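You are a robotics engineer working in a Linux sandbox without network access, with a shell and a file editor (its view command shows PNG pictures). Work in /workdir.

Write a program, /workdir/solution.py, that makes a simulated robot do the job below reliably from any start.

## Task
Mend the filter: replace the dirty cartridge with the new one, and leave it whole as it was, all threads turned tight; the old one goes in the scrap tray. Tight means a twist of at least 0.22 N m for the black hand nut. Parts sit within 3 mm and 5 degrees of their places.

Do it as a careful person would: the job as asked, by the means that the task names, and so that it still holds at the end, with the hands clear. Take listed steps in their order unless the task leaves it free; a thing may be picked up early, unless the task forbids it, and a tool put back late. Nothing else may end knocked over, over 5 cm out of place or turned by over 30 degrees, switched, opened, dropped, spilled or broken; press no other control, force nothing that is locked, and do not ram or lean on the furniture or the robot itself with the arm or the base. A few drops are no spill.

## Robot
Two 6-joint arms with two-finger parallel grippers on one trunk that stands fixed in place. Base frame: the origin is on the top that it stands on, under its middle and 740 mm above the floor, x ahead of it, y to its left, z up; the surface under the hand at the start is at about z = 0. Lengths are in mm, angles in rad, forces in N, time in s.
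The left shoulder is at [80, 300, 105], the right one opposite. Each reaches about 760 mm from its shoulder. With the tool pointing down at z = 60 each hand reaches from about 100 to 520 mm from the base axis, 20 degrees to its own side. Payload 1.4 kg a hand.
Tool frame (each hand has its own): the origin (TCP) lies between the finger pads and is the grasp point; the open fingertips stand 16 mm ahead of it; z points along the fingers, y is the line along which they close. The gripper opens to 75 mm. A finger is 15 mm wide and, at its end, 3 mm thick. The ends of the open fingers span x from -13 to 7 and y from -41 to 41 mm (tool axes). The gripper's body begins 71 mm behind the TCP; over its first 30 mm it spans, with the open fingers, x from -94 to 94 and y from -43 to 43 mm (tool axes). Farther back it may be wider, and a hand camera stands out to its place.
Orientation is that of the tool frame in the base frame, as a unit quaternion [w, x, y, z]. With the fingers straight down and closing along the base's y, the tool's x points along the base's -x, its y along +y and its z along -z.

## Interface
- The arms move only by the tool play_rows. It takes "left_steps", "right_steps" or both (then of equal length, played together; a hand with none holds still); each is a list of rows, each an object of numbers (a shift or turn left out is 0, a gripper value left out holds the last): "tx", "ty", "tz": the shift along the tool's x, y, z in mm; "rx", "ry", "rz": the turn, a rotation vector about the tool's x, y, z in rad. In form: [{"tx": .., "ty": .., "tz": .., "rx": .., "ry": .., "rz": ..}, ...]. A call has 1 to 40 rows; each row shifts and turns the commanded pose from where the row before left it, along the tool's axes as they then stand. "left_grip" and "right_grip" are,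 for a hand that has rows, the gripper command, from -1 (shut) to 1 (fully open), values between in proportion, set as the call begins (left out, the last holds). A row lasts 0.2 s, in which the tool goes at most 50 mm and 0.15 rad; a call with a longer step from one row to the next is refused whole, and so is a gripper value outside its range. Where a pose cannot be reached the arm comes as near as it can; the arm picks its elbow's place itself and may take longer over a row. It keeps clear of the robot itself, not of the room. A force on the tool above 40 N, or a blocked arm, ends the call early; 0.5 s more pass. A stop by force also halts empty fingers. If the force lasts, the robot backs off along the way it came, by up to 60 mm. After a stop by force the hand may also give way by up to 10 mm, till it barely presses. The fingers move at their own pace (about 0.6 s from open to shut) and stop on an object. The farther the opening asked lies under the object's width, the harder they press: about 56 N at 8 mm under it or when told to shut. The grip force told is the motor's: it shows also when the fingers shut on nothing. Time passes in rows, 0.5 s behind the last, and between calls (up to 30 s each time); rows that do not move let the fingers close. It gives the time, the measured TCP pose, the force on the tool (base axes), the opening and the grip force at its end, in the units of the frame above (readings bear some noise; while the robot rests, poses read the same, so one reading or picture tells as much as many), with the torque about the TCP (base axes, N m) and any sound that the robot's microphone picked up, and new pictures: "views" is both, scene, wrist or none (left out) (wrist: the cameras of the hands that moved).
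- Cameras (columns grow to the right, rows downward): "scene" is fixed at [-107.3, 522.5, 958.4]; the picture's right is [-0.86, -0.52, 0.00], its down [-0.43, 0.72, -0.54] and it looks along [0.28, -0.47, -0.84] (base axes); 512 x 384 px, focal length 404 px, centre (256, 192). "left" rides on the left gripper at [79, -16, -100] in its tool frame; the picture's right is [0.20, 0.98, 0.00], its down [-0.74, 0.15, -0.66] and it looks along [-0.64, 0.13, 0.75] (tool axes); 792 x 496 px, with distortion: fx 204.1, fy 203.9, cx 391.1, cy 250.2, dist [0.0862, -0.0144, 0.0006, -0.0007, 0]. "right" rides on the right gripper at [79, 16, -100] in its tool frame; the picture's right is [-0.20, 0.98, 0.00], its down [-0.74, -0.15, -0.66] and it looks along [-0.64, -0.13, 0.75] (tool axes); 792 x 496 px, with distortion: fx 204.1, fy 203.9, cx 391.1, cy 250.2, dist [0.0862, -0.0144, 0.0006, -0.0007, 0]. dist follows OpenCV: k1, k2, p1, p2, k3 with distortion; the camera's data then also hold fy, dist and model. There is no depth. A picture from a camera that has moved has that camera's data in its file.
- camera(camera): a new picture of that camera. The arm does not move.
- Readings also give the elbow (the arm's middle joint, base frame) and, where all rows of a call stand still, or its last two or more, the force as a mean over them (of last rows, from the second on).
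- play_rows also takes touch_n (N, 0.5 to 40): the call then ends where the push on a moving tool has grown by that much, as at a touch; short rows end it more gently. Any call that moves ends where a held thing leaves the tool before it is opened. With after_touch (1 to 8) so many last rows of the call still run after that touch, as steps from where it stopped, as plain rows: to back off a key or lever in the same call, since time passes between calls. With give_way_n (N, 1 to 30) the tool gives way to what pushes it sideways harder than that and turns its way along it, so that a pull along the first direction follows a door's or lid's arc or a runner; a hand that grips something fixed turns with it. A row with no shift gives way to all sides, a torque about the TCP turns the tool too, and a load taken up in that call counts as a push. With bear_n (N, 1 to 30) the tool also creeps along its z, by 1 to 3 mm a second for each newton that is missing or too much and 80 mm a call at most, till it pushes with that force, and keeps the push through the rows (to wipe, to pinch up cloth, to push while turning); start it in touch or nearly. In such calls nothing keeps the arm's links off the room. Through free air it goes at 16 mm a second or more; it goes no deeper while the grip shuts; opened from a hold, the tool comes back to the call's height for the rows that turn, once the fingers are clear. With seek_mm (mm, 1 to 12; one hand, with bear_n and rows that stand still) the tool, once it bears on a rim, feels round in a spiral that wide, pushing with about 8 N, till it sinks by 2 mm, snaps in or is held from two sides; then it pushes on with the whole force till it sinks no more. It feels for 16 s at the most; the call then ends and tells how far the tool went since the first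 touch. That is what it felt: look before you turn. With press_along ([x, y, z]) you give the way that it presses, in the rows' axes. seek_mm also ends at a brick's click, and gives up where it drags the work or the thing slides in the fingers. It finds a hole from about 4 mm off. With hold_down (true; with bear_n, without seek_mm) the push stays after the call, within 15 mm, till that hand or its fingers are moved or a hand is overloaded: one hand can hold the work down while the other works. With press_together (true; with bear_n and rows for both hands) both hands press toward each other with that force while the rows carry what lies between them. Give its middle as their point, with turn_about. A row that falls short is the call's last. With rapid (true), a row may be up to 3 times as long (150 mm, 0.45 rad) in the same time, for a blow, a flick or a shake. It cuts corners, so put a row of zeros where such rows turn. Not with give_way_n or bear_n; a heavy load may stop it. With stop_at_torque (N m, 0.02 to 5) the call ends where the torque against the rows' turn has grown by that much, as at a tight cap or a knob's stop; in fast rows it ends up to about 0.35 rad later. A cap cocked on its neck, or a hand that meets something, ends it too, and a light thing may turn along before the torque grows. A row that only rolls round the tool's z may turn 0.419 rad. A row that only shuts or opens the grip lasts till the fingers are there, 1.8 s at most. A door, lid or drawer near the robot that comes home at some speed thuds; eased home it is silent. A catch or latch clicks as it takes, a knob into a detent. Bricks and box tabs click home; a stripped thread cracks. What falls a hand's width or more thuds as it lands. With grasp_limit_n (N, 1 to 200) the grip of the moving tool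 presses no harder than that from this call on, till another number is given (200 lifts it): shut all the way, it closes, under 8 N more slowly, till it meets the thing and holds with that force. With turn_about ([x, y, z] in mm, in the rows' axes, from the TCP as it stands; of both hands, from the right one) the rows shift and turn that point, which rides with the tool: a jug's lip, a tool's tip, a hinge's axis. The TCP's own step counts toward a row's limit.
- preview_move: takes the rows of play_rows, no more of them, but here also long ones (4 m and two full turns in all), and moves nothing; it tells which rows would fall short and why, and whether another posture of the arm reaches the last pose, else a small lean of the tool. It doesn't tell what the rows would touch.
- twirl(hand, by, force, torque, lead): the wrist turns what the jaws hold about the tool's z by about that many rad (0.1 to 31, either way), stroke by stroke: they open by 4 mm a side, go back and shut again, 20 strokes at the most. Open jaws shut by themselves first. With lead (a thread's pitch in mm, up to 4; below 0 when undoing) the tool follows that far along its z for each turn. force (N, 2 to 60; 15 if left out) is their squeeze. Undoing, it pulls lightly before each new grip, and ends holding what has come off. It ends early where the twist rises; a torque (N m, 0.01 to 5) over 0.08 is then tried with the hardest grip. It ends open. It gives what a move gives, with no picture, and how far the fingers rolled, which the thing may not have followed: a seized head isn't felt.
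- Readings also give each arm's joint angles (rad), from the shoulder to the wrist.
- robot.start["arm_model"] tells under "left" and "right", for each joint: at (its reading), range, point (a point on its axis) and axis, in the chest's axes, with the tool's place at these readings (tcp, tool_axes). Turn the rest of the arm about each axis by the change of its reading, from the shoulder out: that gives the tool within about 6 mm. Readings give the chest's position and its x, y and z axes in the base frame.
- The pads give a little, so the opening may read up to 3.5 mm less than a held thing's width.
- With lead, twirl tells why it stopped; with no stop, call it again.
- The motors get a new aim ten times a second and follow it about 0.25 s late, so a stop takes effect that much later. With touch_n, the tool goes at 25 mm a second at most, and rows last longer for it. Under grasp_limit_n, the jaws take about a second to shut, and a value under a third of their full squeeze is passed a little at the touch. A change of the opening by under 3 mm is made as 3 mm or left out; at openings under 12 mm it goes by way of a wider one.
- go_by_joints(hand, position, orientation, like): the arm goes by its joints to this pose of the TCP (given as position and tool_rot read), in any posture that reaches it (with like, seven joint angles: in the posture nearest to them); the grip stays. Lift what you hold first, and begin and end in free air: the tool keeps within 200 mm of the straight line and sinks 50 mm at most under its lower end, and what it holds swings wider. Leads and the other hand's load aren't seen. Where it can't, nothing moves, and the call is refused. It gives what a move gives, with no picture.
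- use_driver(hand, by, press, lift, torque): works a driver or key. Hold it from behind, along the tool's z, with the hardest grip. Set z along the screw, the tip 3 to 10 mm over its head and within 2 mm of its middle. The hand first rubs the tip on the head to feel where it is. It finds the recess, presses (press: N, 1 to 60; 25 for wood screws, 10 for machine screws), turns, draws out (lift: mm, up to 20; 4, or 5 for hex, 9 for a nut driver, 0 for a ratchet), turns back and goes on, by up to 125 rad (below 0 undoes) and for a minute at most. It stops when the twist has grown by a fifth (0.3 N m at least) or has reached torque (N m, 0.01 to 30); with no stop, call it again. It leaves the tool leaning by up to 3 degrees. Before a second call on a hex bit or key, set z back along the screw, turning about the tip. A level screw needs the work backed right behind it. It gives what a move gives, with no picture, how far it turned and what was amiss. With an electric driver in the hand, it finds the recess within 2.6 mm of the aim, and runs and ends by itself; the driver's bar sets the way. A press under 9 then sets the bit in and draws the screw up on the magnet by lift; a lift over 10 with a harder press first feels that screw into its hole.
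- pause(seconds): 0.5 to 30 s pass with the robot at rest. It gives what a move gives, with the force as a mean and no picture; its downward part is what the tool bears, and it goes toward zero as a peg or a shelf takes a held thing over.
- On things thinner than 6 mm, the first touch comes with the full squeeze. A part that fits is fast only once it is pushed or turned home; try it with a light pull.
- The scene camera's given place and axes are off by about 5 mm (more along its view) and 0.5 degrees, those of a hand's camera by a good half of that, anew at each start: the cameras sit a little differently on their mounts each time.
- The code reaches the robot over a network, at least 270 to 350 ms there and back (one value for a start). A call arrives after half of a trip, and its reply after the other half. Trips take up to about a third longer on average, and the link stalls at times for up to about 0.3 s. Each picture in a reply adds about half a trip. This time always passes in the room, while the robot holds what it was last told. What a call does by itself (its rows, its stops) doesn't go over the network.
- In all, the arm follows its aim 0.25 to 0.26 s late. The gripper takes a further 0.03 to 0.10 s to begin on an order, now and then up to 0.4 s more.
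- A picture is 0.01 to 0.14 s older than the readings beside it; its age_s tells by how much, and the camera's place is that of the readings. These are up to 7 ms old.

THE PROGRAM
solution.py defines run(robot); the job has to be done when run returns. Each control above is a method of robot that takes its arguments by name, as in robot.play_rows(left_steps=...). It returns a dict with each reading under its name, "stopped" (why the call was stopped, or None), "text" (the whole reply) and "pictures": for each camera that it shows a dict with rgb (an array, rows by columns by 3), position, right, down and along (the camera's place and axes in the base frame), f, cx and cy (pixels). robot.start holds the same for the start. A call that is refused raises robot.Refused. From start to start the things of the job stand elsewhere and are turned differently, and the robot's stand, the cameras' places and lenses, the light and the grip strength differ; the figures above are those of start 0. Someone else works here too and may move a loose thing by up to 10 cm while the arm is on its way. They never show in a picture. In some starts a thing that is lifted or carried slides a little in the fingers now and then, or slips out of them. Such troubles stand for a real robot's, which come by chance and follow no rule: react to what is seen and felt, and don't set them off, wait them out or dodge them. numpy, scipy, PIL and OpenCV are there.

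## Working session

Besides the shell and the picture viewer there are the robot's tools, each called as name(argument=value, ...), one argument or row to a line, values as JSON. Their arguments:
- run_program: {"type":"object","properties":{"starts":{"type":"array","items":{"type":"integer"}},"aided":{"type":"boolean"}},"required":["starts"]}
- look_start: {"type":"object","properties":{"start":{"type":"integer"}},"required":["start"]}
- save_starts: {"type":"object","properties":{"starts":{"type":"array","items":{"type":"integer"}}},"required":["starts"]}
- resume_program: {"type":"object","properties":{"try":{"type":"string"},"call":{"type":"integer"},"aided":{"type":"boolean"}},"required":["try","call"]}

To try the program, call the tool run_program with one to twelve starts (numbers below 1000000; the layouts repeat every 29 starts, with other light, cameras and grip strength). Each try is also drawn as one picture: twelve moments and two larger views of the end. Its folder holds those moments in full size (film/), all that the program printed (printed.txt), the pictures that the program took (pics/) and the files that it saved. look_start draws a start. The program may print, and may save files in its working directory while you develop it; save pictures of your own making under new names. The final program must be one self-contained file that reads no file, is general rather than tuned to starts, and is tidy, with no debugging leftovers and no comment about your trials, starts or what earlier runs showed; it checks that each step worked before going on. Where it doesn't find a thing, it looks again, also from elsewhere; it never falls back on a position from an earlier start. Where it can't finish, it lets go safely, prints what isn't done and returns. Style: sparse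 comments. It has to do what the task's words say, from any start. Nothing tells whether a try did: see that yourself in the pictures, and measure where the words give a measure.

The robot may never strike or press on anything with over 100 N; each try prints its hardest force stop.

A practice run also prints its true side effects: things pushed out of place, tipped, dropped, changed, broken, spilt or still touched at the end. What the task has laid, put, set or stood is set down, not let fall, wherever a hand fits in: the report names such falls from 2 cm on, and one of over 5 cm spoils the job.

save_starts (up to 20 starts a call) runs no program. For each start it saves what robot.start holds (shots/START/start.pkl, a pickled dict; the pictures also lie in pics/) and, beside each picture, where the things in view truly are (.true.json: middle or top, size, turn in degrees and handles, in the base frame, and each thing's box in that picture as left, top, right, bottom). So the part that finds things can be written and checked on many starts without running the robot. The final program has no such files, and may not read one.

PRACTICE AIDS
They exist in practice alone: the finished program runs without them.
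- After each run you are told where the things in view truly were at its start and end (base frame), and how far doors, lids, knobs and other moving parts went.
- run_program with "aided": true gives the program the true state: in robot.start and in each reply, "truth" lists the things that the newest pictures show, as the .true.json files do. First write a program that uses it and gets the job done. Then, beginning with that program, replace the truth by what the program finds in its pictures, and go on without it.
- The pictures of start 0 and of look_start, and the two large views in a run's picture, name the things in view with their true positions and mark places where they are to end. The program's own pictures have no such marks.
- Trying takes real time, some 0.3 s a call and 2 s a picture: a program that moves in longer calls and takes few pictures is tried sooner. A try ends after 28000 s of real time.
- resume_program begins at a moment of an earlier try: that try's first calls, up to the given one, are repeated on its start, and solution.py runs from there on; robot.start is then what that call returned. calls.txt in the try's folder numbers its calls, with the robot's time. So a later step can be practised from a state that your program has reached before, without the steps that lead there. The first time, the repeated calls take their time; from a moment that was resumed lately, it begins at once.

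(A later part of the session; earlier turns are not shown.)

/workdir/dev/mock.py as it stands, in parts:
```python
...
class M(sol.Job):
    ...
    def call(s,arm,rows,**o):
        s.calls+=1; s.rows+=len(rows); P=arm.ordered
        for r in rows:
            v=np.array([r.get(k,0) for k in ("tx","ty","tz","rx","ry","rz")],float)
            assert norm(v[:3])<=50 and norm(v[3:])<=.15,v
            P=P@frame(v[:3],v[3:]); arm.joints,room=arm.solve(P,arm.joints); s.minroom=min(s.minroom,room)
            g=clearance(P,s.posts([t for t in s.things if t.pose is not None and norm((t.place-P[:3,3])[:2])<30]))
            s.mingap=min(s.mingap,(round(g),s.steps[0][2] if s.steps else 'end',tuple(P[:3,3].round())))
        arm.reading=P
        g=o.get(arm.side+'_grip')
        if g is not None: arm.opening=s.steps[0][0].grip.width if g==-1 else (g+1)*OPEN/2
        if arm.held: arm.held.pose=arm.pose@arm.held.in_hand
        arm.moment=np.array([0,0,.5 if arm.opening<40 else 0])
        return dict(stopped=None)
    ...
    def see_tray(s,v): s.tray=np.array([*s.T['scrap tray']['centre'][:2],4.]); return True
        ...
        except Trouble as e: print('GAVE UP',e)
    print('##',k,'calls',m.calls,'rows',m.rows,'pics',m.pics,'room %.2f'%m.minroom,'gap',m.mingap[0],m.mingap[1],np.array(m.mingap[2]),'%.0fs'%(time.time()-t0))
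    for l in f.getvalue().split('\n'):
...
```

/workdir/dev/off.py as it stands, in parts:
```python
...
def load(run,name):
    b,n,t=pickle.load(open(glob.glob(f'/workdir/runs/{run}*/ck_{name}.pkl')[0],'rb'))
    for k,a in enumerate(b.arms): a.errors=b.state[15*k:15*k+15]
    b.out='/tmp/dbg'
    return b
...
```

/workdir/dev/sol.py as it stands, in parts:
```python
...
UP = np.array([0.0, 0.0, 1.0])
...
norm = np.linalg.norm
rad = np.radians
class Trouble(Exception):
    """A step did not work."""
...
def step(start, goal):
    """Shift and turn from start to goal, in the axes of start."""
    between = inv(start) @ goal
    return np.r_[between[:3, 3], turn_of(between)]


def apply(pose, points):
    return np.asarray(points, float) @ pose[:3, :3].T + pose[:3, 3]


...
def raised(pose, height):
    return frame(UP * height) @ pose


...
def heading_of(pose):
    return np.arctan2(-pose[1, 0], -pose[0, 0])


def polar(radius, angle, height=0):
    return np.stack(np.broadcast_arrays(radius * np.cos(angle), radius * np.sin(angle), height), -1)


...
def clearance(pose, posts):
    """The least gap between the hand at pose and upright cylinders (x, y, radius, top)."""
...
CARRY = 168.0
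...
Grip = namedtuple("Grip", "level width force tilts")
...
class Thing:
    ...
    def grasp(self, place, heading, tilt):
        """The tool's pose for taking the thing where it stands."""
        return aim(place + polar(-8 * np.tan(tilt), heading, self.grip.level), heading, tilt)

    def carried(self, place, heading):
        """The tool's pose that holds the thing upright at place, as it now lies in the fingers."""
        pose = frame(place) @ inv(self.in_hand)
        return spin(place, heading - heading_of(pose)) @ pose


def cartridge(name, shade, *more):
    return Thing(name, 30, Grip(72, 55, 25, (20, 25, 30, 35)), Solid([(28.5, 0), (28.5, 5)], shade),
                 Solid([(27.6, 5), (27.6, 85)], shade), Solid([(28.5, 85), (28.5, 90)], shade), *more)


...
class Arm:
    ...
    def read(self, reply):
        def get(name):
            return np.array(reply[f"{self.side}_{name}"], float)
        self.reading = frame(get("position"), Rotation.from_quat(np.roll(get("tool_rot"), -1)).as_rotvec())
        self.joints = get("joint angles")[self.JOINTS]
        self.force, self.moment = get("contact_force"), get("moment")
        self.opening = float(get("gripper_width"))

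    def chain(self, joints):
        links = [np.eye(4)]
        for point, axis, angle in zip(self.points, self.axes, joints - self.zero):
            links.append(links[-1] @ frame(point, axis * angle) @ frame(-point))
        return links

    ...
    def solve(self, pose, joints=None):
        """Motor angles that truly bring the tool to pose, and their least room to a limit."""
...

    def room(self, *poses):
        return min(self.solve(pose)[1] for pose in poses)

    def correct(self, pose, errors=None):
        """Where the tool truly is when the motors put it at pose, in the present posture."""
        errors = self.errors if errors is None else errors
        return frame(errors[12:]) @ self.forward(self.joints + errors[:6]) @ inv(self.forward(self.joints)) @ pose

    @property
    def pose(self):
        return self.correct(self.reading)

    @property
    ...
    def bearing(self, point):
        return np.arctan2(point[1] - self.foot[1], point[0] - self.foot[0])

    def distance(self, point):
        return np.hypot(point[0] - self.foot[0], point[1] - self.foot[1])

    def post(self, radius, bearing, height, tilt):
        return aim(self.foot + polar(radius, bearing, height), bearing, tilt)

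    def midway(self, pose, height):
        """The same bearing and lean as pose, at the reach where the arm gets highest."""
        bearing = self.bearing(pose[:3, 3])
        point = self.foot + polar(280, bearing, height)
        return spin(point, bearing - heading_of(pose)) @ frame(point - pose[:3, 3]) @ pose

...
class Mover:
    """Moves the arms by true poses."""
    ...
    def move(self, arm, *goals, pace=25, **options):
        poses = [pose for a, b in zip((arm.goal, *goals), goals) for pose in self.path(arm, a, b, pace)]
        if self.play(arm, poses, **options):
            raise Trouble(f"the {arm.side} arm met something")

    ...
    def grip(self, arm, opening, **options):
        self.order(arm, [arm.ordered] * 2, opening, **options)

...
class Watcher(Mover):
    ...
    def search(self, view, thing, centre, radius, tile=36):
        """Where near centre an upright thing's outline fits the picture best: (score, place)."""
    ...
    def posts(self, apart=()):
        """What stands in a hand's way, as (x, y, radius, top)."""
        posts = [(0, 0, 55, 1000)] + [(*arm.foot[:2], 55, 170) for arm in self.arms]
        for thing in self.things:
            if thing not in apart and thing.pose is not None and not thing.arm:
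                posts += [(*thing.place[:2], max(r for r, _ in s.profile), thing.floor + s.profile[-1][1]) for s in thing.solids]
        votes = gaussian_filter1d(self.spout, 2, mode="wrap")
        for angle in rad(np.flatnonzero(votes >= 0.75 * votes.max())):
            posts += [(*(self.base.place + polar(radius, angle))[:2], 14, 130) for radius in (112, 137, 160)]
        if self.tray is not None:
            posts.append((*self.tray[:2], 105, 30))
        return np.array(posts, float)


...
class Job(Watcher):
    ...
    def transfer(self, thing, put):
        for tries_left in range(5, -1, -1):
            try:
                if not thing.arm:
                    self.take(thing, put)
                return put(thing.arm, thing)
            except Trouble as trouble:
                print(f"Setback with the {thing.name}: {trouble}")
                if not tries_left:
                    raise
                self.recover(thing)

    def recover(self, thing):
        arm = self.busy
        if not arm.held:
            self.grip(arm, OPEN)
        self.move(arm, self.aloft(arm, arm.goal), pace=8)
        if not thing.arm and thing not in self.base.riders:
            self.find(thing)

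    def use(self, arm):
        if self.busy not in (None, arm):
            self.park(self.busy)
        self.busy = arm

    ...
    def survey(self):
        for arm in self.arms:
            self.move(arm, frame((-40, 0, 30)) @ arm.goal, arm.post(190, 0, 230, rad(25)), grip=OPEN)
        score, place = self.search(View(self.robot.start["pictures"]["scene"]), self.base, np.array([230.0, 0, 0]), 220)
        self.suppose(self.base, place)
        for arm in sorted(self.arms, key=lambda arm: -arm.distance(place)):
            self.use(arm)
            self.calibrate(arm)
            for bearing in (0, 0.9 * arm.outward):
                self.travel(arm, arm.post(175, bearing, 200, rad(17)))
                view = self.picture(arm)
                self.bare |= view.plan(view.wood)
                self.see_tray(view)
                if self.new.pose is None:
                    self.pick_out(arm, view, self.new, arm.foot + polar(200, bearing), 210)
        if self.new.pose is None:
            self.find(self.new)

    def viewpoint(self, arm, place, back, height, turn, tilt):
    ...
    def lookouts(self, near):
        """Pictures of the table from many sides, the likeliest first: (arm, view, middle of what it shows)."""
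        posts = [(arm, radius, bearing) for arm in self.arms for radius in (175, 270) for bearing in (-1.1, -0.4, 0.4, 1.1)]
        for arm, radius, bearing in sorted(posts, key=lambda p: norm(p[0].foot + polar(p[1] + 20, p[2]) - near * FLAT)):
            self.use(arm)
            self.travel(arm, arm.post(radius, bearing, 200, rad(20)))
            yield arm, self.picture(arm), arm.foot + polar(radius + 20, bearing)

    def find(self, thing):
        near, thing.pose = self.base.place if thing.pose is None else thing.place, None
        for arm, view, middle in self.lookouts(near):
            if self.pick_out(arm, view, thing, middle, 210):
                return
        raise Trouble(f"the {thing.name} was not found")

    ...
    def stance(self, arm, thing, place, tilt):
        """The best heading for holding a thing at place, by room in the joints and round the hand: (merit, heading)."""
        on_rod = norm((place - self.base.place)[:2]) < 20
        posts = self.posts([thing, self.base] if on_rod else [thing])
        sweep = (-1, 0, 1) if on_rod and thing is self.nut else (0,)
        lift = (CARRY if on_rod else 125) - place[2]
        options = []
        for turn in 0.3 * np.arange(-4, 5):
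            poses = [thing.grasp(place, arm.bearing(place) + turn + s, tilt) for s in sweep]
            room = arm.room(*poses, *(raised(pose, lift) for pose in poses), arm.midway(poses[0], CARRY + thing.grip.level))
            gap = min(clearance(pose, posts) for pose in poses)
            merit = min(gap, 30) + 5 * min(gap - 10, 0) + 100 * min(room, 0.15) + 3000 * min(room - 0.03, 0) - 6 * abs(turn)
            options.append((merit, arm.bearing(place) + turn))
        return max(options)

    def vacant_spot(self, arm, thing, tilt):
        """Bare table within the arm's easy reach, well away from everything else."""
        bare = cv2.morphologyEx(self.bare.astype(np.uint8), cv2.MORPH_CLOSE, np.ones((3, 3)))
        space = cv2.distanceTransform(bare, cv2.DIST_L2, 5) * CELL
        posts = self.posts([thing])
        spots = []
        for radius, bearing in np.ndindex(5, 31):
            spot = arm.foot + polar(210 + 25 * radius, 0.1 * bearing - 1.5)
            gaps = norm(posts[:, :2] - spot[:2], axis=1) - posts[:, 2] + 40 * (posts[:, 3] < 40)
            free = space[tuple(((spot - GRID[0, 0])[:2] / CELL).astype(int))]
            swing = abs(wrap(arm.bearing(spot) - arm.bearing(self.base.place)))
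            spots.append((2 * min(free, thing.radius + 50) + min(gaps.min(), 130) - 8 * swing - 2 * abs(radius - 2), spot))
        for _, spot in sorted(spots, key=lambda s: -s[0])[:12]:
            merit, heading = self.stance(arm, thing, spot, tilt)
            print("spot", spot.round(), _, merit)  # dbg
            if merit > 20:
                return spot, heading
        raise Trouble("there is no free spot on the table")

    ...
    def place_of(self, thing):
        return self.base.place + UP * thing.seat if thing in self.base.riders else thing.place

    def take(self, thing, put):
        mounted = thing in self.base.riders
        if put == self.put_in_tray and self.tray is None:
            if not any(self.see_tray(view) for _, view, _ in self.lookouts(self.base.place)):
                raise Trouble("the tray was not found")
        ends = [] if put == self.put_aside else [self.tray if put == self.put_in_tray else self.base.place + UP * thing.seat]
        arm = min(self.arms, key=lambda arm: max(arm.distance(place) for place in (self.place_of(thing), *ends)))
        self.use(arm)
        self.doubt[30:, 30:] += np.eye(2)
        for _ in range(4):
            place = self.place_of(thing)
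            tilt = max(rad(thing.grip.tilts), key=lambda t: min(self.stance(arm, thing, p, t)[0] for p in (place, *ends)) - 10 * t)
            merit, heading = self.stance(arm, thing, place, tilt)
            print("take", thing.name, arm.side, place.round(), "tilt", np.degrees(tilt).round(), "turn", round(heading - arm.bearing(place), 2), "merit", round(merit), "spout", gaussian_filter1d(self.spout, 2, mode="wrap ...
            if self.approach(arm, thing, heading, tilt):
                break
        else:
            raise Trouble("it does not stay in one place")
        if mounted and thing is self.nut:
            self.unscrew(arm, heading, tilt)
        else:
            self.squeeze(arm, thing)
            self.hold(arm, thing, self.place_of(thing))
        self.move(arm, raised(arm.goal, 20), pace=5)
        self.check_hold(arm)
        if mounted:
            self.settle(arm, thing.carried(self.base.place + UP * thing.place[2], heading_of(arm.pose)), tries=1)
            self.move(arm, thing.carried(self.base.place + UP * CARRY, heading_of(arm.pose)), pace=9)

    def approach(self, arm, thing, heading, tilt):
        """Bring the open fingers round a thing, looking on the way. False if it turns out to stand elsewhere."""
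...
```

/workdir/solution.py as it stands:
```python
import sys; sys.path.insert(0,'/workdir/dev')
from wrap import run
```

```bash
cd /workdir/dev; cat > t8.py <<'E'
import pickle
from sol import *
np.set_printoptions(precision=2,suppress=True,linewidth=200)
st=pickle.load(open('/workdir/shots/4/start.pkl','rb'))
a=Arm(st,'right'); print(a.limits,a.points,a.axes)
c=cartridge('n','pale'); place=np.array([150,-221,0.]); posts=np.array([(*a.foot[:2],55,140.)])
for tilt in (10,15,20,25,30,35):
    print(tilt,end=': ')
    for turn in (0,.3,.6,.9,1.2,1.5,-.6,-.9,-1.2,-1.5):
        p=c.grasp(place,a.bearing(place)+turn,rad(tilt))
        print('%.1f[%.2f %.2f %.2f g%d]'%(turn,a.room(p),a.room(raised(p,60)),a.room(raised(p,125)),clearance(p,posts)),end=' ')
    print()
E
python t8.py; python - <<'E'
import cv2,glob,numpy as np
ims=[cv2.resize(cv2.imread(glob.glob(f'/workdir/shots/{s}/pics/*scene.png')[0]),None,fx=1.8,fy=1.8,interpolation=cv2.INTER_CUBIC) for s in (1,4)]
cv2.imwrite('/tmp/z.png',np.hstack(ims))
E
```

```text
[[-2.58  3.02]
 [-1.54  2.06]
 [ 0.03  3.05]
 [-1.54  1.54]
 [ 0.03  3.11]
 [-2.06  2.06]] [[  59.9 -299.9   64. ]
 [  79.9 -299.8  104.9]
 [ 190.6 -299.3  344.6]
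 [ 441.4 -298.1  371.5]
 [ 481.3 -298.   297.7]
 [ 442.  -298.   262.2]] [[ 0.    0.    1.  ]
 [-0.    1.    0.  ]
 [-0.    1.    0.  ]
 [-0.    1.    0.  ]
 [-1.   -0.   -0.01]
 [ 0.01  0.   -1.  ]]
10: 0.0[0.40 0.17 -0.05 g-2] 0.3[0.39 0.17 -0.06 g-2] 0.6[0.37 0.15 -0.08 g-2] 0.9[0.34 0.11 -0.11 g9] 1.2[0.30 0.07 -0.15 g3] 1.5[0.25 0.02 -0.20 g-3] -0.6[0.37 0.15 -0.08 g-2] -0.9[0.34 0.11 -0.11 g9] -1.2[0.30 0.07 -0.15 g3] -1.5[0.25 0.02 -0.20 g-3] 
15: 0.0[0.42 0.21 -0.01 g-11] 0.3[0.41 0.20 -0.02 g-11] 0.6[0.38 0.17 -0.05 g-11] 0.9[0.34 0.12 -0.10 g7] 1.2[0.29 0.07 -0.16 g0] 1.5[0.22 0.00 -0.22 g-4] -0.6[0.38 0.17 -0.05 g-11] -0.9[0.34 0.12 -0.10 g7] -1.2[0.29 0.07 -0.16 g0] -1.5[0.22 0.00 -0.22 g-4] 
20: 0.0[0.44 0.24 0.04 g-20] 0.3[0.42 0.22 0.02 g-20] 0.6[0.39 0.18 -0.03 g-20] 0.9[0.33 0.12 -0.09 g6] 1.2[0.26 0.05 -0.17 g-2] 1.5[0.19 -0.03 -0.26 g-5] -0.6[0.39 0.18 -0.03 g-20] -0.9[0.33 0.12 -0.09 g6] -1.2[0.26 0.05 -0.17 g-2] -1.5[0.19 -0.03 -0.26 g-5] 
25: 0.0[0.45 0.27 0.08 g-30] 0.3[0.43 0.25 0.06 g-30] 0.6[0.38 0.19 -0.01 g-23] 0.9[0.31 0.11 -0.11 g2] 1.2[0.23 0.01 -0.21 g-4] 1.5[0.16 -0.07 -0.30 g-5] -0.6[0.38 0.19 -0.01 g-23] -0.9[0.31 0.11 -0.11 g2] -1.2[0.23 0.01 -0.21 g-4] -1.5[0.16 -0.07 -0.30 g-5] 
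30: 0.0[0.46 0.30 0.12 g-40] 0.3[0.43 0.26 0.09 g-40] 0.6[0.37 0.18 -0.01 g-20] 0.9[0.28 0.07 -0.14 g-2] 1.2[0.19 -0.03 -0.26 g-7] 1.5[0.11 -0.12 -0.36 g-5] -0.6[0.37 0.18 -0.01 g-20] -0.9[0.28 0.07 -0.14 g-2] -1.2[0.19 -0.03 -0.26 g-7] -1.5[0.11 -0.12 -0.36 g-5] 
35: 0.0[0.36 0.32 0.17 g-51] 0.3[0.42 0.27 0.10 g-51] 0.6[0.33 0.15 -0.04 g-18] 0.9[0.23 0.02 -0.19 g-6] 1.2[0.14 -0.09 -0.32 g-9] 1.5[-0.03 -0.18 -0.42 g-4] -0.6[0.33 0.15 -0.04 g-18] -0.9[0.23 0.02 -0.19 g-6] -1.2[0.14 -0.09 -0.32 g-9] -1.5[-0.03 -0.18 -0.42 g-4] 
```

View /tmp/z.png

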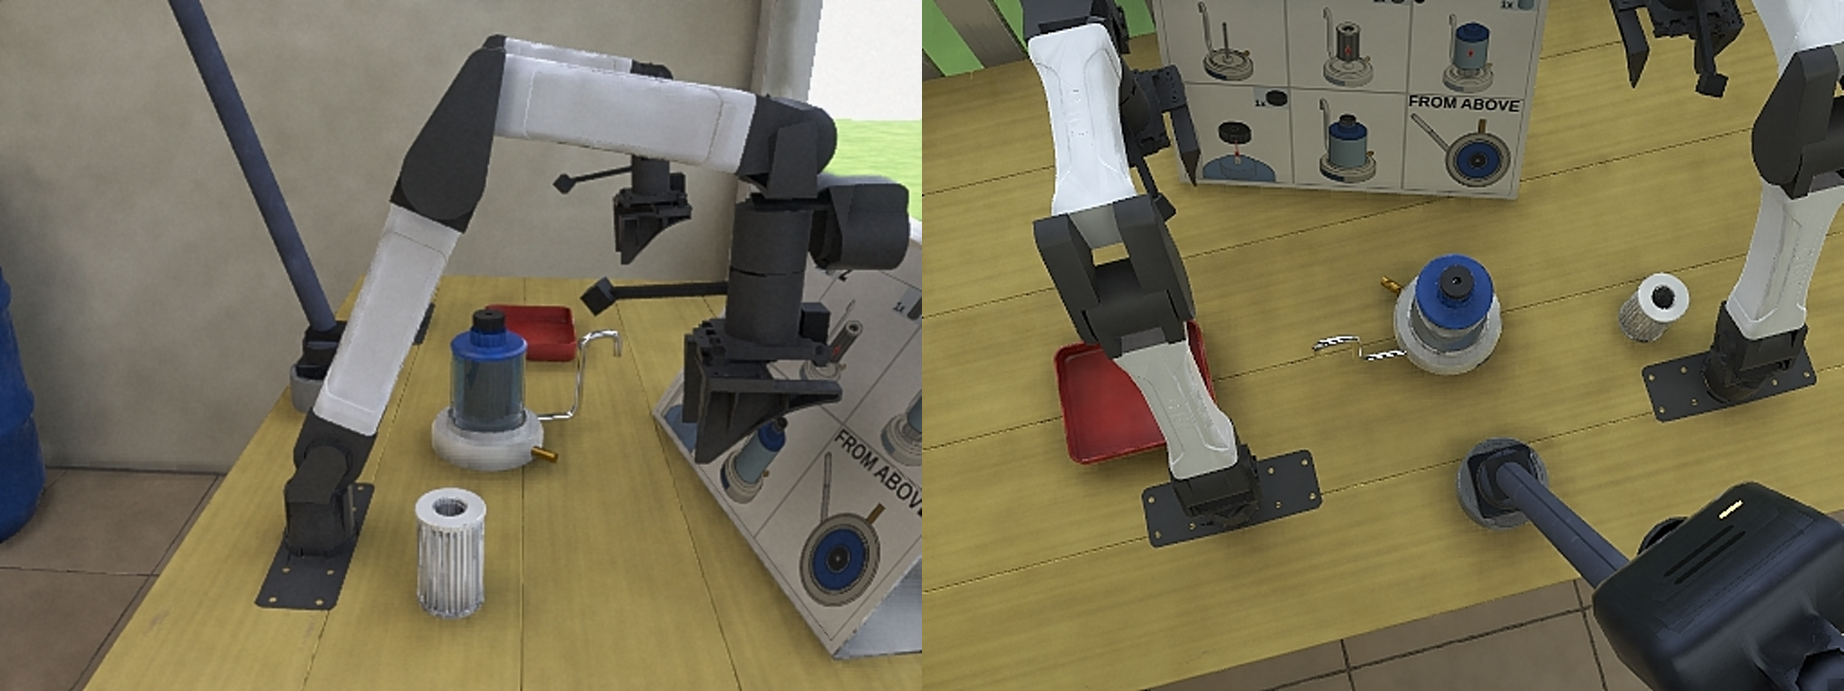

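```bash
cd /workdir/dev; cat > ex8.py <<'E'
from sol import *
np.set_printoptions(precision=2,suppress=True,linewidth=200)
def run(robot):
    m=Mover(robot); a=m.arms[1]; c=cartridge('n','pale')
    m.move(a,a.post(220,.5,200,rad(25)))
    first=True
    for r in (95,120,145,170):
      place=a.foot+polar(r,.7)
      for tilt in (15,25):
        for turn in (0,.3,.6,.9,1.2,-.6,-.9,-1.2):
            p=c.grasp(place,a.bearing(place)+turn,rad(tilt))
            way=[a.ordered,raised(p,60),p]
            rows=[dict(zip(("tx","ty","tz","rx","ry","rz"),map(float,step(x,y)))) for x,y in zip(way,way[1:])]
            t=robot.preview_move(right_steps=rows)
            if first: print(t); first=False
            j=a.solve(p)[0]; L=a.chain(j); s,e=apply(L[1],a.points[1]),apply(L[2],a.points[2])
            seg=s+(e-s)*np.linspace(0,1,20)[:,None]; cam=apply(p,(79,16,-105))
            print(r,tilt,turn,'room %.2f'%a.room(p),'upper %d'%norm(seg-cam,axis=1).min(),'gap %d'%clearance(p,np.array([(*a.foot[:2],55,140.)])),t['text'][:200].replace('\n',' '))
E
echo "import sys; sys.path.insert(0,'/workdir/dev')
from ex8 import run" > ../solution.py
```

```text
(no output)
```

run_program(
  starts=[4],
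  aided=true,
)

```text
start 4: the program ran to its end; ended at 24 s after 65 calls; force stops 0; side effects: none; picture: runs/014_start4/film.png
truly, at the start (base frame, mm): water filter base middle [189.0, 47.0, 76.0], turned -47.0 degrees; cartridge middle [150.0, -221.0, 45.0], turned -99.0 degrees; clear filter housing middle [202.0, 8.0, 87.0], turned -47.0 degrees; black hand nut middle [202.0, 8.0, 153.0], turned -47.0 degrees; dirty cartridge middle [202.0, 8.0, 75.0], turned -47.0 degrees; scrap top [205.0, 380.0, 4.0], turned -90.0 degrees; scrap tray middle [205.0, 380.0, 15.0], turned -90.0 degrees; leaflet middle [489.0, 56.0, 133.0], turned -107.0 degrees
truly, at the end (base frame, mm): water filter base middle [189.0, 47.0, 76.0], turned -47.0 degrees; cartridge middle [150.0, -221.0, 45.0], turned -99.0 degrees; clear filter housing middle [202.0, 8.0, 87.0], turned -47.0 degrees; black hand nut middle [202.0, 8.0, 153.0], turned -47.0 degrees; dirty cartridge middle [202.0, 8.0, 75.0], turned -47.0 degrees; scrap top [205.0, 380.0, 4.0], turned -90.0 degrees; scrap tray middle [205.0, 380.0, 15.0], turned -90.0 degrees; leaflet middle [489.0, 56.0, 133.0], turned -107.0 degrees
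 here; it does with the tool turned by [-0.489,
145 25 0.3 room 0.53 upper 31 gap -30 right hand would fall short: row 2 (row 2: the arm would meet the robot's body; short by 49.0 mm and 0.0 rad; no clear posture reaches the last pose from here; it does with the tool turned by [-0.436,
145 25 0.6 room 0.49 upper 61 gap -13 right hand would fall short: row 2 (row 2: the arm would meet the robot's body; short by 4.0 mm and 0.0 rad; no clear posture reaches the last pose from here; it does with the tool turned by [-0.244, 
145 25 0.9 room 0.41 upper 93 gap 22 every row is in reach
145 25 1.2 room 0.32 upper 124 gap 20 every row is in reach
145 25 -0.6 room 0.49 upper 90 gap -13 every row is in reach
145 25 -0.9 room 0.41 upper 121 gap 22 every row is in reach
145 25 -1.2 room 0.32 upper 151 gap 20 every row is in reach
170 15 0 room 0.56 upper 63 gap -6 right hand would fall short: row 2 (row 2: the arm would meet the robot's body; short by 8.0 mm and 0.0 rad; no clear posture reaches the last pose from here; it does with the tool turned by [-0.192, 
170 15 0.3 room 0.55 upper 63 gap -6 right hand would fall short: row 2 (row 2: the arm would meet the robot's body; short by 8.0 mm and 0.0 rad; no clear posture reaches the last pose from here; it does with the tool turned by [-0.244, 
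170 15 0.6 room 0.52 upper 83 gap 10 every row is in reach
170 15 0.9 room 0.47 upper 112 gap 39 every row is in reach
170 15 1.2 room 0.41 upper 142 gap 50 every row is in reach
170 15 -0.6 room 0.52 upper 112 gap 10 every row is in reach
170 15 -0.9 room 0.47 upper 142 gap 39 every row is in reach
170 15 -1.2 room 0.41 upper 170 gap 50 every row is in reach
170 25 0 room 0.55 upper 44 gap -26 right hand would fall short: row 2 (row 2: the arm would meet the robot's body; short by 36.0 mm and 0.0 rad; no clear posture reaches the last pose from here; it does with the tool turned by [-0.244,
170 25 0.3 room 0.56 upper 46 gap -24 right hand would fall short: row 2 (row 2: the arm would meet the robot's body; short by 36.0 mm and 0.0 rad; no clear posture reaches the last pose from here; it does with the tool turned by [-0.227,
170 25 0.6 room 0.57 upper 72 gap 3 every row is in reach
170 25 0.9 room 0.49 upper 106 gap 39 every row is in reach
170 25 1.2 room 0.39 upper 140 gap 45 every row is in reach
170 25 -0.6 room 0.57 upper 102 gap 3 every row is in reach
170 25 -0.9 room 0.49 upper 136 gap 39 every row is in reach
170 25 -1.2 room 0.39 upper 168 gap 45 every row is in reach
```

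```bash
cd /workdir; cut -c1-150 runs/014*/printed.txt | sed 's/right hand would fall short: row . (//; s/the arm would meet the robot.s body/BODY/; s/; no clear.*//' | head -44
```

```text
{'stopped': None, 'text': "row 2: BODY; short by 56.0 mm and 0.0 rad
95 15 0 room 0.33 upper 22 gap -11 row 2: BODY; short by 56.0 mm and 0.0 rad; no cl
95 15 0.3 room 0.32 upper 22 gap -11 row 2: BODY; short by 53.0 mm and 0.0 rad; no 
95 15 0.6 room 0.30 upper 51 gap -11 row 2: BODY; short by 34.0 mm and 0.0 rad; no 
95 15 0.9 room 0.25 upper 80 gap -11 right hand would fall short: row 1, 2 (row 1: BODY; short by 3.0 mm and 0.017 rad;
95 15 1.2 room 0.20 upper 104 gap -23 right hand would fall short: row 1, 2 (row 1: BODY; short by 10.0 mm and 0.105 ra
95 15 -0.6 room 0.30 upper 80 gap -11 row 2: BODY; short by 21.0 mm and 0.0 rad; no
95 15 -0.9 room 0.25 upper 105 gap -11 row 2: BODY; short by 58.0 mm and 0.0 rad; n
95 15 -1.2 room 0.20 upper 125 gap -23 right hand would fall short: row 1, 2 (row 1: BODY; short by 9.0 mm and 0.052 ra
95 25 0 room 0.34 upper 16 gap -30 right hand would fall short: row 1, 2 (row 1: BODY; short by 11.0 mm and 0.017 rad; 
95 25 0.3 room 0.32 upper 24 gap -30 row 2: BODY; short by 57.0 mm and 0.0 rad; no 
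95 25 0.6 room 0.27 upper 57 gap -23 row 2: BODY; short by 35.0 mm and 0.0 rad; no 
95 25 0.9 room 0.20 upper 82 gap -21 row 2: BODY; short by 55.0 mm and 0.0 rad; no 
95 25 1.2 room 0.13 upper 104 gap -29 right hand would fall short: row 1, 2 (row 1: joint 4 at its end (1 is at the shoulder); short by 19.0 mm and 0.
95 25 -0.6 room 0.27 upper 81 gap -23 row 2: BODY; short by 26.0 mm and 0.0 rad; no
95 25 -0.9 room 0.20 upper 102 gap -21 row 2: BODY; short by 50.0 mm and 0.0 rad; n
95 25 -1.2 room 0.13 upper 123 gap -29 right hand would fall short: row 1, 2 (row 1: joint 4 at its end (1 is at the shoulder); short by 15.0 mm and 0
120 15 0 room 0.42 upper 31 gap -11 row 2: BODY; short by 41.0 mm and 0.0 rad; no c
120 15 0.3 room 0.41 upper 31 gap -11 row 2: BODY; short by 40.0 mm and 0.0 rad; no
120 15 0.6 room 0.38 upper 57 gap -11 row 2: BODY; short by 21.0 mm and 0.0 rad; no
120 15 0.9 room 0.34 upper 86 gap 7 row 2: BODY; short by 7.0 mm and 0.0 rad; no cl
120 15 1.2 room 0.29 upper 113 gap 1 row 2: BODY; short by 24.0 mm and 0.0 rad; no 
120 15 -0.6 room 0.38 upper 87 gap -11 every row is in reach
120 15 -0.9 room 0.34 upper 114 gap 7 every row is in reach
120 15 -1.2 room 0.29 upper 137 gap 1 row 2: BODY; short by 22.0 mm and 0.0 rad; no
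120 25 0 room 0.45 upper 20 gap -30 row 2: BODY; short by 58.0 mm and 0.0 rad; no c
120 25 0.3 room 0.43 upper 23 gap -30 row 2: BODY; short by 56.0 mm and 0.0 rad; no
120 25 0.6 room 0.39 upper 56 gap -23 row 2: BODY; short by 23.0 mm and 0.0 rad; no
120 25 0.9 room 0.31 upper 84 gap 2 row 2: BODY; short by 20.0 mm and 0.0 rad; no c
120 25 1.2 room 0.23 upper 112 gap -4 row 2: BODY; short by 28.0 mm and 0.0 rad; no
120 25 -0.6 room 0.39 upper 82 gap -23 every row is in reach
120 25 -0.9 room 0.31 upper 109 gap 2 row 2: BODY; short by 16.0 mm and 0.0 rad; no
120 25 -1.2 room 0.23 upper 136 gap -4 row 2: BODY; short by 27.0 mm and 0.0 rad; n
145 15 0 room 0.50 upper 45 gap -11 row 2: BODY; short by 31.0 mm and 0.0 rad; no c
145 15 0.3 room 0.49 upper 45 gap -11 row 2: BODY; short by 29.0 mm and 0.0 rad; no
145 15 0.6 room 0.46 upper 68 gap -6 every row is in reach
145 15 0.9 room 0.41 upper 97 gap 21 every row is in reach
145 15 1.2 room 0.35 upper 126 gap 25 every row is in reach
145 15 -0.6 room 0.46 upper 97 gap -6 every row is in reach
145 15 -0.9 room 0.41 upper 126 gap 21 every row is in reach
145 15 -1.2 room 0.35 upper 153 gap 25 every row is in reach
145 25 0 room 0.52 upper 29 gap -30 row 2: BODY; short by 51.0 mm and 0.0 rad; no c
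145 25 0.3 room 0.53 upper 31 gap -30 row 2: BODY; short by 49.0 mm and 0.0 rad; no
145 25 0.6 room 0.49 upper 61 gap -13 row 2: BODY; short by 4.0 mm and 0.0 rad; no 
```

```bash
cd /workdir/dev; cat > t8.py <<'E'
import pickle,re,glob
from sol import *
st=pickle.load(open('/workdir/shots/4/start.pkl','rb'))
a=Arm(st,'right'); c=cartridge('n','pale'); rows=[]
for l in open(glob.glob('/workdir/runs/014*/printed.txt')[0]).read().split('\n')[1:-1]:
    r,tilt,turn=map(float,l.split()[:3]); place=a.foot+polar(r,.7)
    p=c.grasp(place,a.bearing(place)+turn,rad(tilt))
    j=a.solve(p)[0]; L=a.chain(j); s,e=apply(L[1],a.points[1]),apply(L[2],a.points[2])
    seg=np.r_[s+(e-s)*np.linspace(0,1,20)[:,None],a.foot+UP*np.array([[20],[50],[80]])]
    d=lambda q:norm(seg-apply(p,q),axis=1).min()
    m=re.search(r'row 2: [^;]*; short by ([\d.]+)',l)
    rows.append((d((79,16,-105)),min(d((-43,s,-95)) for s in (-20,20)),min(d((-18,s,-50)) for s in (-45,45)),d((-43,0,-180)),float(m[1]) if m else 0,r,tilt,turn))
for r in sorted(rows,key=lambda r:r[1]):
    if r[0]>58: print('cam %d body %d root %d wrist %d short %d  r %d tilt %d turn %.1f'%r)
E
python t8.py
```

```text
cam 104 body 89 root 40 wrist 152 short 0  r 95 tilt 25 turn 1.2
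cam 123 body 89 root 40 wrist 152 short 0  r 95 tilt 25 turn -1.2
cam 82 body 92 root 49 wrist 149 short 55  r 95 tilt 25 turn 0.9
cam 102 body 92 root 49 wrist 149 short 50  r 95 tilt 25 turn -0.9
cam 81 body 95 root 60 wrist 148 short 26  r 95 tilt 25 turn -0.6
cam 104 body 95 root 43 wrist 158 short 0  r 95 tilt 15 turn 1.2
cam 125 body 95 root 43 wrist 158 short 0  r 95 tilt 15 turn -1.2
cam 80 body 100 root 54 wrist 158 short 0  r 95 tilt 15 turn 0.9
cam 105 body 100 root 54 wrist 158 short 58  r 95 tilt 15 turn -0.9
cam 80 body 106 root 67 wrist 158 short 21  r 95 tilt 15 turn -0.6
cam 112 body 107 root 60 wrist 163 short 28  r 120 tilt 25 turn 1.2
cam 136 body 107 root 60 wrist 163 short 27  r 120 tilt 25 turn -1.2
cam 84 body 109 root 68 wrist 160 short 20  r 120 tilt 25 turn 0.9
cam 109 body 109 root 68 wrist 160 short 16  r 120 tilt 25 turn -0.9
cam 82 body 112 root 79 wrist 157 short 0  r 120 tilt 25 turn -0.6
cam 113 body 113 root 65 wrist 169 short 24  r 120 tilt 15 turn 1.2
cam 137 body 113 root 65 wrist 169 short 22  r 120 tilt 15 turn -1.2
cam 86 body 119 root 75 wrist 169 short 7  r 120 tilt 15 turn 0.9
cam 114 body 119 root 75 wrist 169 short 0  r 120 tilt 15 turn -0.9
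cam 87 body 125 root 88 wrist 169 short 0  r 120 tilt 15 turn -0.6
cam 124 body 127 root 83 wrist 176 short 0  r 145 tilt 25 turn 1.2
cam 151 body 127 root 83 wrist 176 short 0  r 145 tilt 25 turn -1.2
cam 93 body 129 root 90 wrist 172 short 0  r 145 tilt 25 turn 0.9
cam 121 body 129 root 90 wrist 172 short 0  r 145 tilt 25 turn -0.9
cam 61 body 132 root 101 wrist 169 short 4  r 145 tilt 25 turn 0.6
cam 90 body 132 root 101 wrist 169 short 0  r 145 tilt 25 turn -0.6
cam 126 body 133 root 88 wrist 182 short 0  r 145 tilt 15 turn 1.2
cam 153 body 133 root 88 wrist 182 short 0  r 145 tilt 15 turn -1.2
cam 97 body 139 root 98 wrist 183 short 0  r 145 tilt 15 turn 0.9
cam 126 body 139 root 98 wrist 183 short 0  r 145 tilt 15 turn -0.9
cam 68 body 146 root 110 wrist 183 short 0  r 145 tilt 15 turn 0.6
cam 97 body 146 root 110 wrist 183 short 0  r 145 tilt 15 turn -0.6
cam 140 body 148 root 107 wrist 190 short 0  r 170 tilt 25 turn 1.2
cam 168 body 148 root 107 wrist 190 short 0  r 170 tilt 25 turn -1.2
cam 106 body 150 root 114 wrist 186 short 0  r 170 tilt 25 turn 0.9
cam 136 body 150 root 114 wrist 186 short 0  r 170 tilt 25 turn -0.9
cam 72 body 153 root 124 wrist 182 short 0  r 170 tilt 25 turn 0.6
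cam 102 body 153 root 124 wrist 182 short 0  r 170 tilt 25 turn -0.6
cam 142 body 155 root 112 wrist 197 short 0  r 170 tilt 15 turn 1.2
cam 170 body 155 root 112 wrist 197 short 0  r 170 tilt 15 turn -1.2
cam 112 body 161 root 121 wrist 197 short 0  r 170 tilt 15 turn 0.9
cam 142 body 161 root 121 wrist 197 short 0  r 170 tilt 15 turn -0.9
cam 83 body 168 root 133 wrist 197 short 0  r 170 tilt 15 turn 0.6
cam 112 body 168 root 133 wrist 197 short 0  r 170 tilt 15 turn -0.6
cam 63 body 174 root 147 wrist 197 short 8  r 170 tilt 15 turn 0.3
cam 63 body 180 root 160 wrist 197 short 8  r 170 tilt 15 turn 0.0
```

```bash
cd /workdir/dev; python - <<'E'
s=open('sol.py').read()
def rep(a,b,n=1):
    global s
    assert s.count(a)==n,(a,s.count(a)); s=s.replace(a,b)
rep('''    def room(self, *poses):
        return min(self.solve(pose)[1] for pose in poses)
''','''    def room(self, *poses):
        """The least room at these poses: to a joint's limit in rad, or between the hand and its own arm in dm."""
        rooms = []
        for pose in poses:
            joints, room = self.solve(pose)
            links = self.chain(joints)
            shoulder, elbow = (apply(links[k], self.points[k]) for k in (1, 2))
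            bones = np.r_[np.linspace(self.foot, shoulder, 6), np.linspace(shoulder, elbow, 16)]
            hand = apply(links[-1] @ self.tool, [(79, -16 * self.outward, -105), (-18, 45, -50), (-18, -45, -50)])
            rooms += [room, *(norm(hand[:, None] - bones, axis=-1).min(1) - (67, 78, 78)) / 100]
        return min(rooms)
''')
rep('''at the reach where the arm gets highest."""''','''at a reach where the arm gets high."""''')
rep("point = self.foot + polar(280, bearing, height)","point = self.foot + polar(np.clip(self.distance(pose[:3, 3]), 210, 290), bearing, height)")
rep("posts = [(0, 0, 55, 1000)] + [(*arm.foot[:2], 55, 170) for arm in self.arms]","posts = [(-10, 0, 50, 130), (-60, 0, 40, 1000)] + [(*arm.foot[:2], 45, 10) for arm in self.arms]")
rep("lift = (CARRY if on_rod else 125) - place[2]","lift = CARRY - place[2] if on_rod else 60")
rep("for turn in 0.3 * np.arange(-4, 5):","for turn in 0.25 * np.arange(-5, 6):")
rep("Grip(72, 55, 25, (20, 25, 30, 35))","Grip(72, 55, 25, (15, 20, 25, 30, 35, 40))")
rep('''        mounted = thing in self.base.riders
        if put == self.put_in_tray and self.tray is None:
            if not any(self.see_tray(view) for _, view, _ in self.lookouts(self.base.place)):
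                raise Trouble("the tray was not found")
        ends = [] if put == self.put_aside else [self.tray if put == self.put_in_tray else self.base.place + UP * thing.seat]
        arm = min(self.arms, key=lambda arm: max(arm.distance(place) for place in (self.place_of(thing), *ends)))
        self.use(arm)
        self.doubt[30:, 30:] += np.eye(2)
        for _ in range(4):
            place = self.place_of(thing)
            tilt = max(rad(thing.grip.tilts), key=lambda t: min(self.stance(arm, thing, p, t)[0] for p in (place, *ends)) - 10 * t)
            merit, heading = self.stance(arm, thing, place, tilt)
''','''        """Pick a thing up for the given way of putting it. Returns the way that the grip suits."""
        mounted = thing in self.base.riders
        ends = [] if put == self.put_aside else [self.tray if put == self.put_in_tray else self.base.place + UP * thing.seat]
        self.doubt[30:, 30:] += np.eye(2)
        for _ in range(4):
            place = self.place_of(thing)
            merit, arm, tilt = self.choose(thing, [place, *ends])
            if merit < -20 and ends and not mounted:
                return self.take(thing, self.put_aside)
            self.use(arm)
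            heading = self.stance(arm, thing, place, tilt)[1]
''')
rep('''            self.move(arm, thing.carried(self.base.place + UP * CARRY, heading_of(arm.pose)), pace=9)
''','''            self.move(arm, thing.carried(self.base.place + UP * CARRY, heading_of(arm.pose)), pace=9)
        return put
''')
rep('''                if not thing.arm:
                    self.take(thing, put)
                return put(thing.arm, thing)
''','''                way = put if thing.arm else self.take(thing, put)
                way(thing.arm, thing)
                if way == put:
                    return
''')
rep('''                if not tries_left:
                    raise
                self.recover(thing)
''','''                self.recover(thing)
        raise Trouble(f"there were too many setbacks with the {thing.name}")
''')
rep("for tries_left in range(5, -1, -1):","for _ in range(6):")
rep('''    def vacant_spot(self''','''    def choose(self, thing, places):
        """The arm and the lean that suit holding a thing at all the places: (merit, arm, lean)."""
        options = []
        for arm in sorted(self.arms, key=lambda arm: max(map(arm.distance, places))):
            options += [(min(self.stance(arm, thing, place, tilt)[0] for place in places) - 10 * tilt, arm, tilt)
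                        for tilt in rad(thing.grip.tilts)]
            best = max(options, key=lambda option: option[0])
            if best[0] > 10:
                break
        return best

    def vacant_spot(self''')
rep('''        if self.new.pose is None:
            self.find(self.new)
''','''        if self.new.pose is None:
            self.find(self.new)
        if self.tray is None and not any(self.see_tray(view) for _, view, _ in self.lookouts(self.base.place)):
            raise Trouble("the tray was not found")
''')
open('sol.py','w').write(s)
E
sed -i 's/arm.joints,room=arm.solve(P,arm.joints); s.minroom=min(s.minroom,room)/arm.joints,room=arm.solve(P,arm.joints); s.minroom=min(s.minroom,arm.room(P))/' mock.py
(python mock.py $(seq 0 14) > /tmp/m1.txt 2>&1 &  python mock.py $(seq 15 28) > /tmp/m2.txt 2>&1; wait); grep -h -v spot /tmp/m1.txt /tmp/m2.txt | awk '/^##|Set|GAVE|Error/ || ($0 ~ /merit/ && $(NF-2)<30)'
```

```text
## 0 calls 300 rows 3186 pics 47 room 0.07 gap 24 take off the nut [ 224. -108.  188.] 11s
## 1 calls 297 rows 3124 pics 47 room 0.02 gap 24 take off the nut [ 237. -130.  188.] 11s
## 2 calls 300 rows 3189 pics 47 room 0.04 gap 22 take off the nut [133.   6. 210.] 11s
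## 3 calls 298 rows 3164 pics 47 room 0.03 gap 24 take off the nut [ 239. -129.  188.] 11s
## 4 calls 300 rows 3219 pics 47 room 0.03 gap 19 take off the nut [319. 191.  13.] 11s
    take new cartridge right [ 150. -221.    0.] tilt 20.0 turn -0.5 merit 29 spout 99
## 5 calls 300 rows 3174 pics 47 room 0.03 gap 27 put the dirty cartridge in the tray [252. 428.  69.] 11s
## 6 calls 298 rows 3141 pics 47 room 0.04 gap 24 take off the nut [220. -86. 188.] 11s
## 7 calls 299 rows 3156 pics 47 room 0.04 gap 25 take off the nut [ 275. -108.  188.] 11s
## 8 calls 299 rows 3175 pics 47 room 0.04 gap 28 put the dirty cartridge in the tray [250. 377.  69.] 11s
## 9 calls 299 rows 3173 pics 47 room 0.04 gap 27 put the dirty cartridge in the tray [251. 427.  69.] 11s
## 10 calls 297 rows 3137 pics 47 room 0.07 gap 27 put the dirty cartridge in the tray [252. 329.  69.] 11s
## 11 calls 298 rows 3153 pics 47 room 0.04 gap 27 put the dirty cartridge in the tray [252. 329.  69.] 11s
## 12 calls 300 rows 3184 pics 47 room 0.04 gap 24 take off the nut [236. -84. 188.] 11s
## 13 calls 300 rows 3231 pics 47 room 0.05 gap 15 take off the nut [132.  38. 210.] 11s
## 14 calls 299 rows 3157 pics 47 room 0.03 gap 24 take off the nut [ 274. -124.  188.] 11s
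## 15 calls 300 rows 3229 pics 47 room 0.03 gap -3 take off the nut [111.  45. 210.] 11s
## 16 calls 301 rows 3238 pics 47 room 0.03 gap 27 put the dirty cartridge in the tray [252. 329.  69.] 11s
## 17 calls 297 rows 3154 pics 47 room 0.03 gap 27 put the dirty cartridge in the tray [252. 428.  69.] 11s
## 18 calls 299 rows 3194 pics 47 room 0.05 gap 27 put the dirty cartridge in the tray [251. 427.  69.] 11s
## 19 calls 302 rows 3275 pics 47 room 0.03 gap 24 take off the nut [216.  72. 188.] 12s
## 20 calls 302 rows 3301 pics 47 room 0.04 gap 22 take off the nut [131.  71. 210.] 12s
## 21 calls 301 rows 3290 pics 47 room 0.02 gap 24 take off the nut [203.  52. 188.] 11s
## 22 calls 300 rows 3217 pics 47 room 0.02 gap 24 tighten the nut [194.  81. 188.] 11s
## 23 calls 301 rows 3260 pics 47 room 0.03 gap 24 take off the nut [232. -70. 188.] 11s
## 24 calls 301 rows 3218 pics 47 room 0.04 gap 17 take off the nut [134. -24. 210.] 11s
## 25 calls 300 rows 3209 pics 47 room 0.05 gap 19 take off the nut [365. 270.  13.] 11s
## 26 calls 299 rows 3166 pics 47 room 0.02 gap 27 put the dirty cartridge in the tray [252. 428.  69.] 11s
## 27 calls 299 rows 3182 pics 47 room 0.04 gap 24 take off the nut [218.  68. 188.] 11s
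## 28 calls 298 rows 3159 pics 47 room 0.04 gap 27 put the dirty cartridge in the tray [252. 379.  69.] 11s
```

```bash
cd /workdir; echo "import sys; sys.path.insert(0,'/workdir/dev')
from wrap import run" > solution.py
```

```text
(no output)
```

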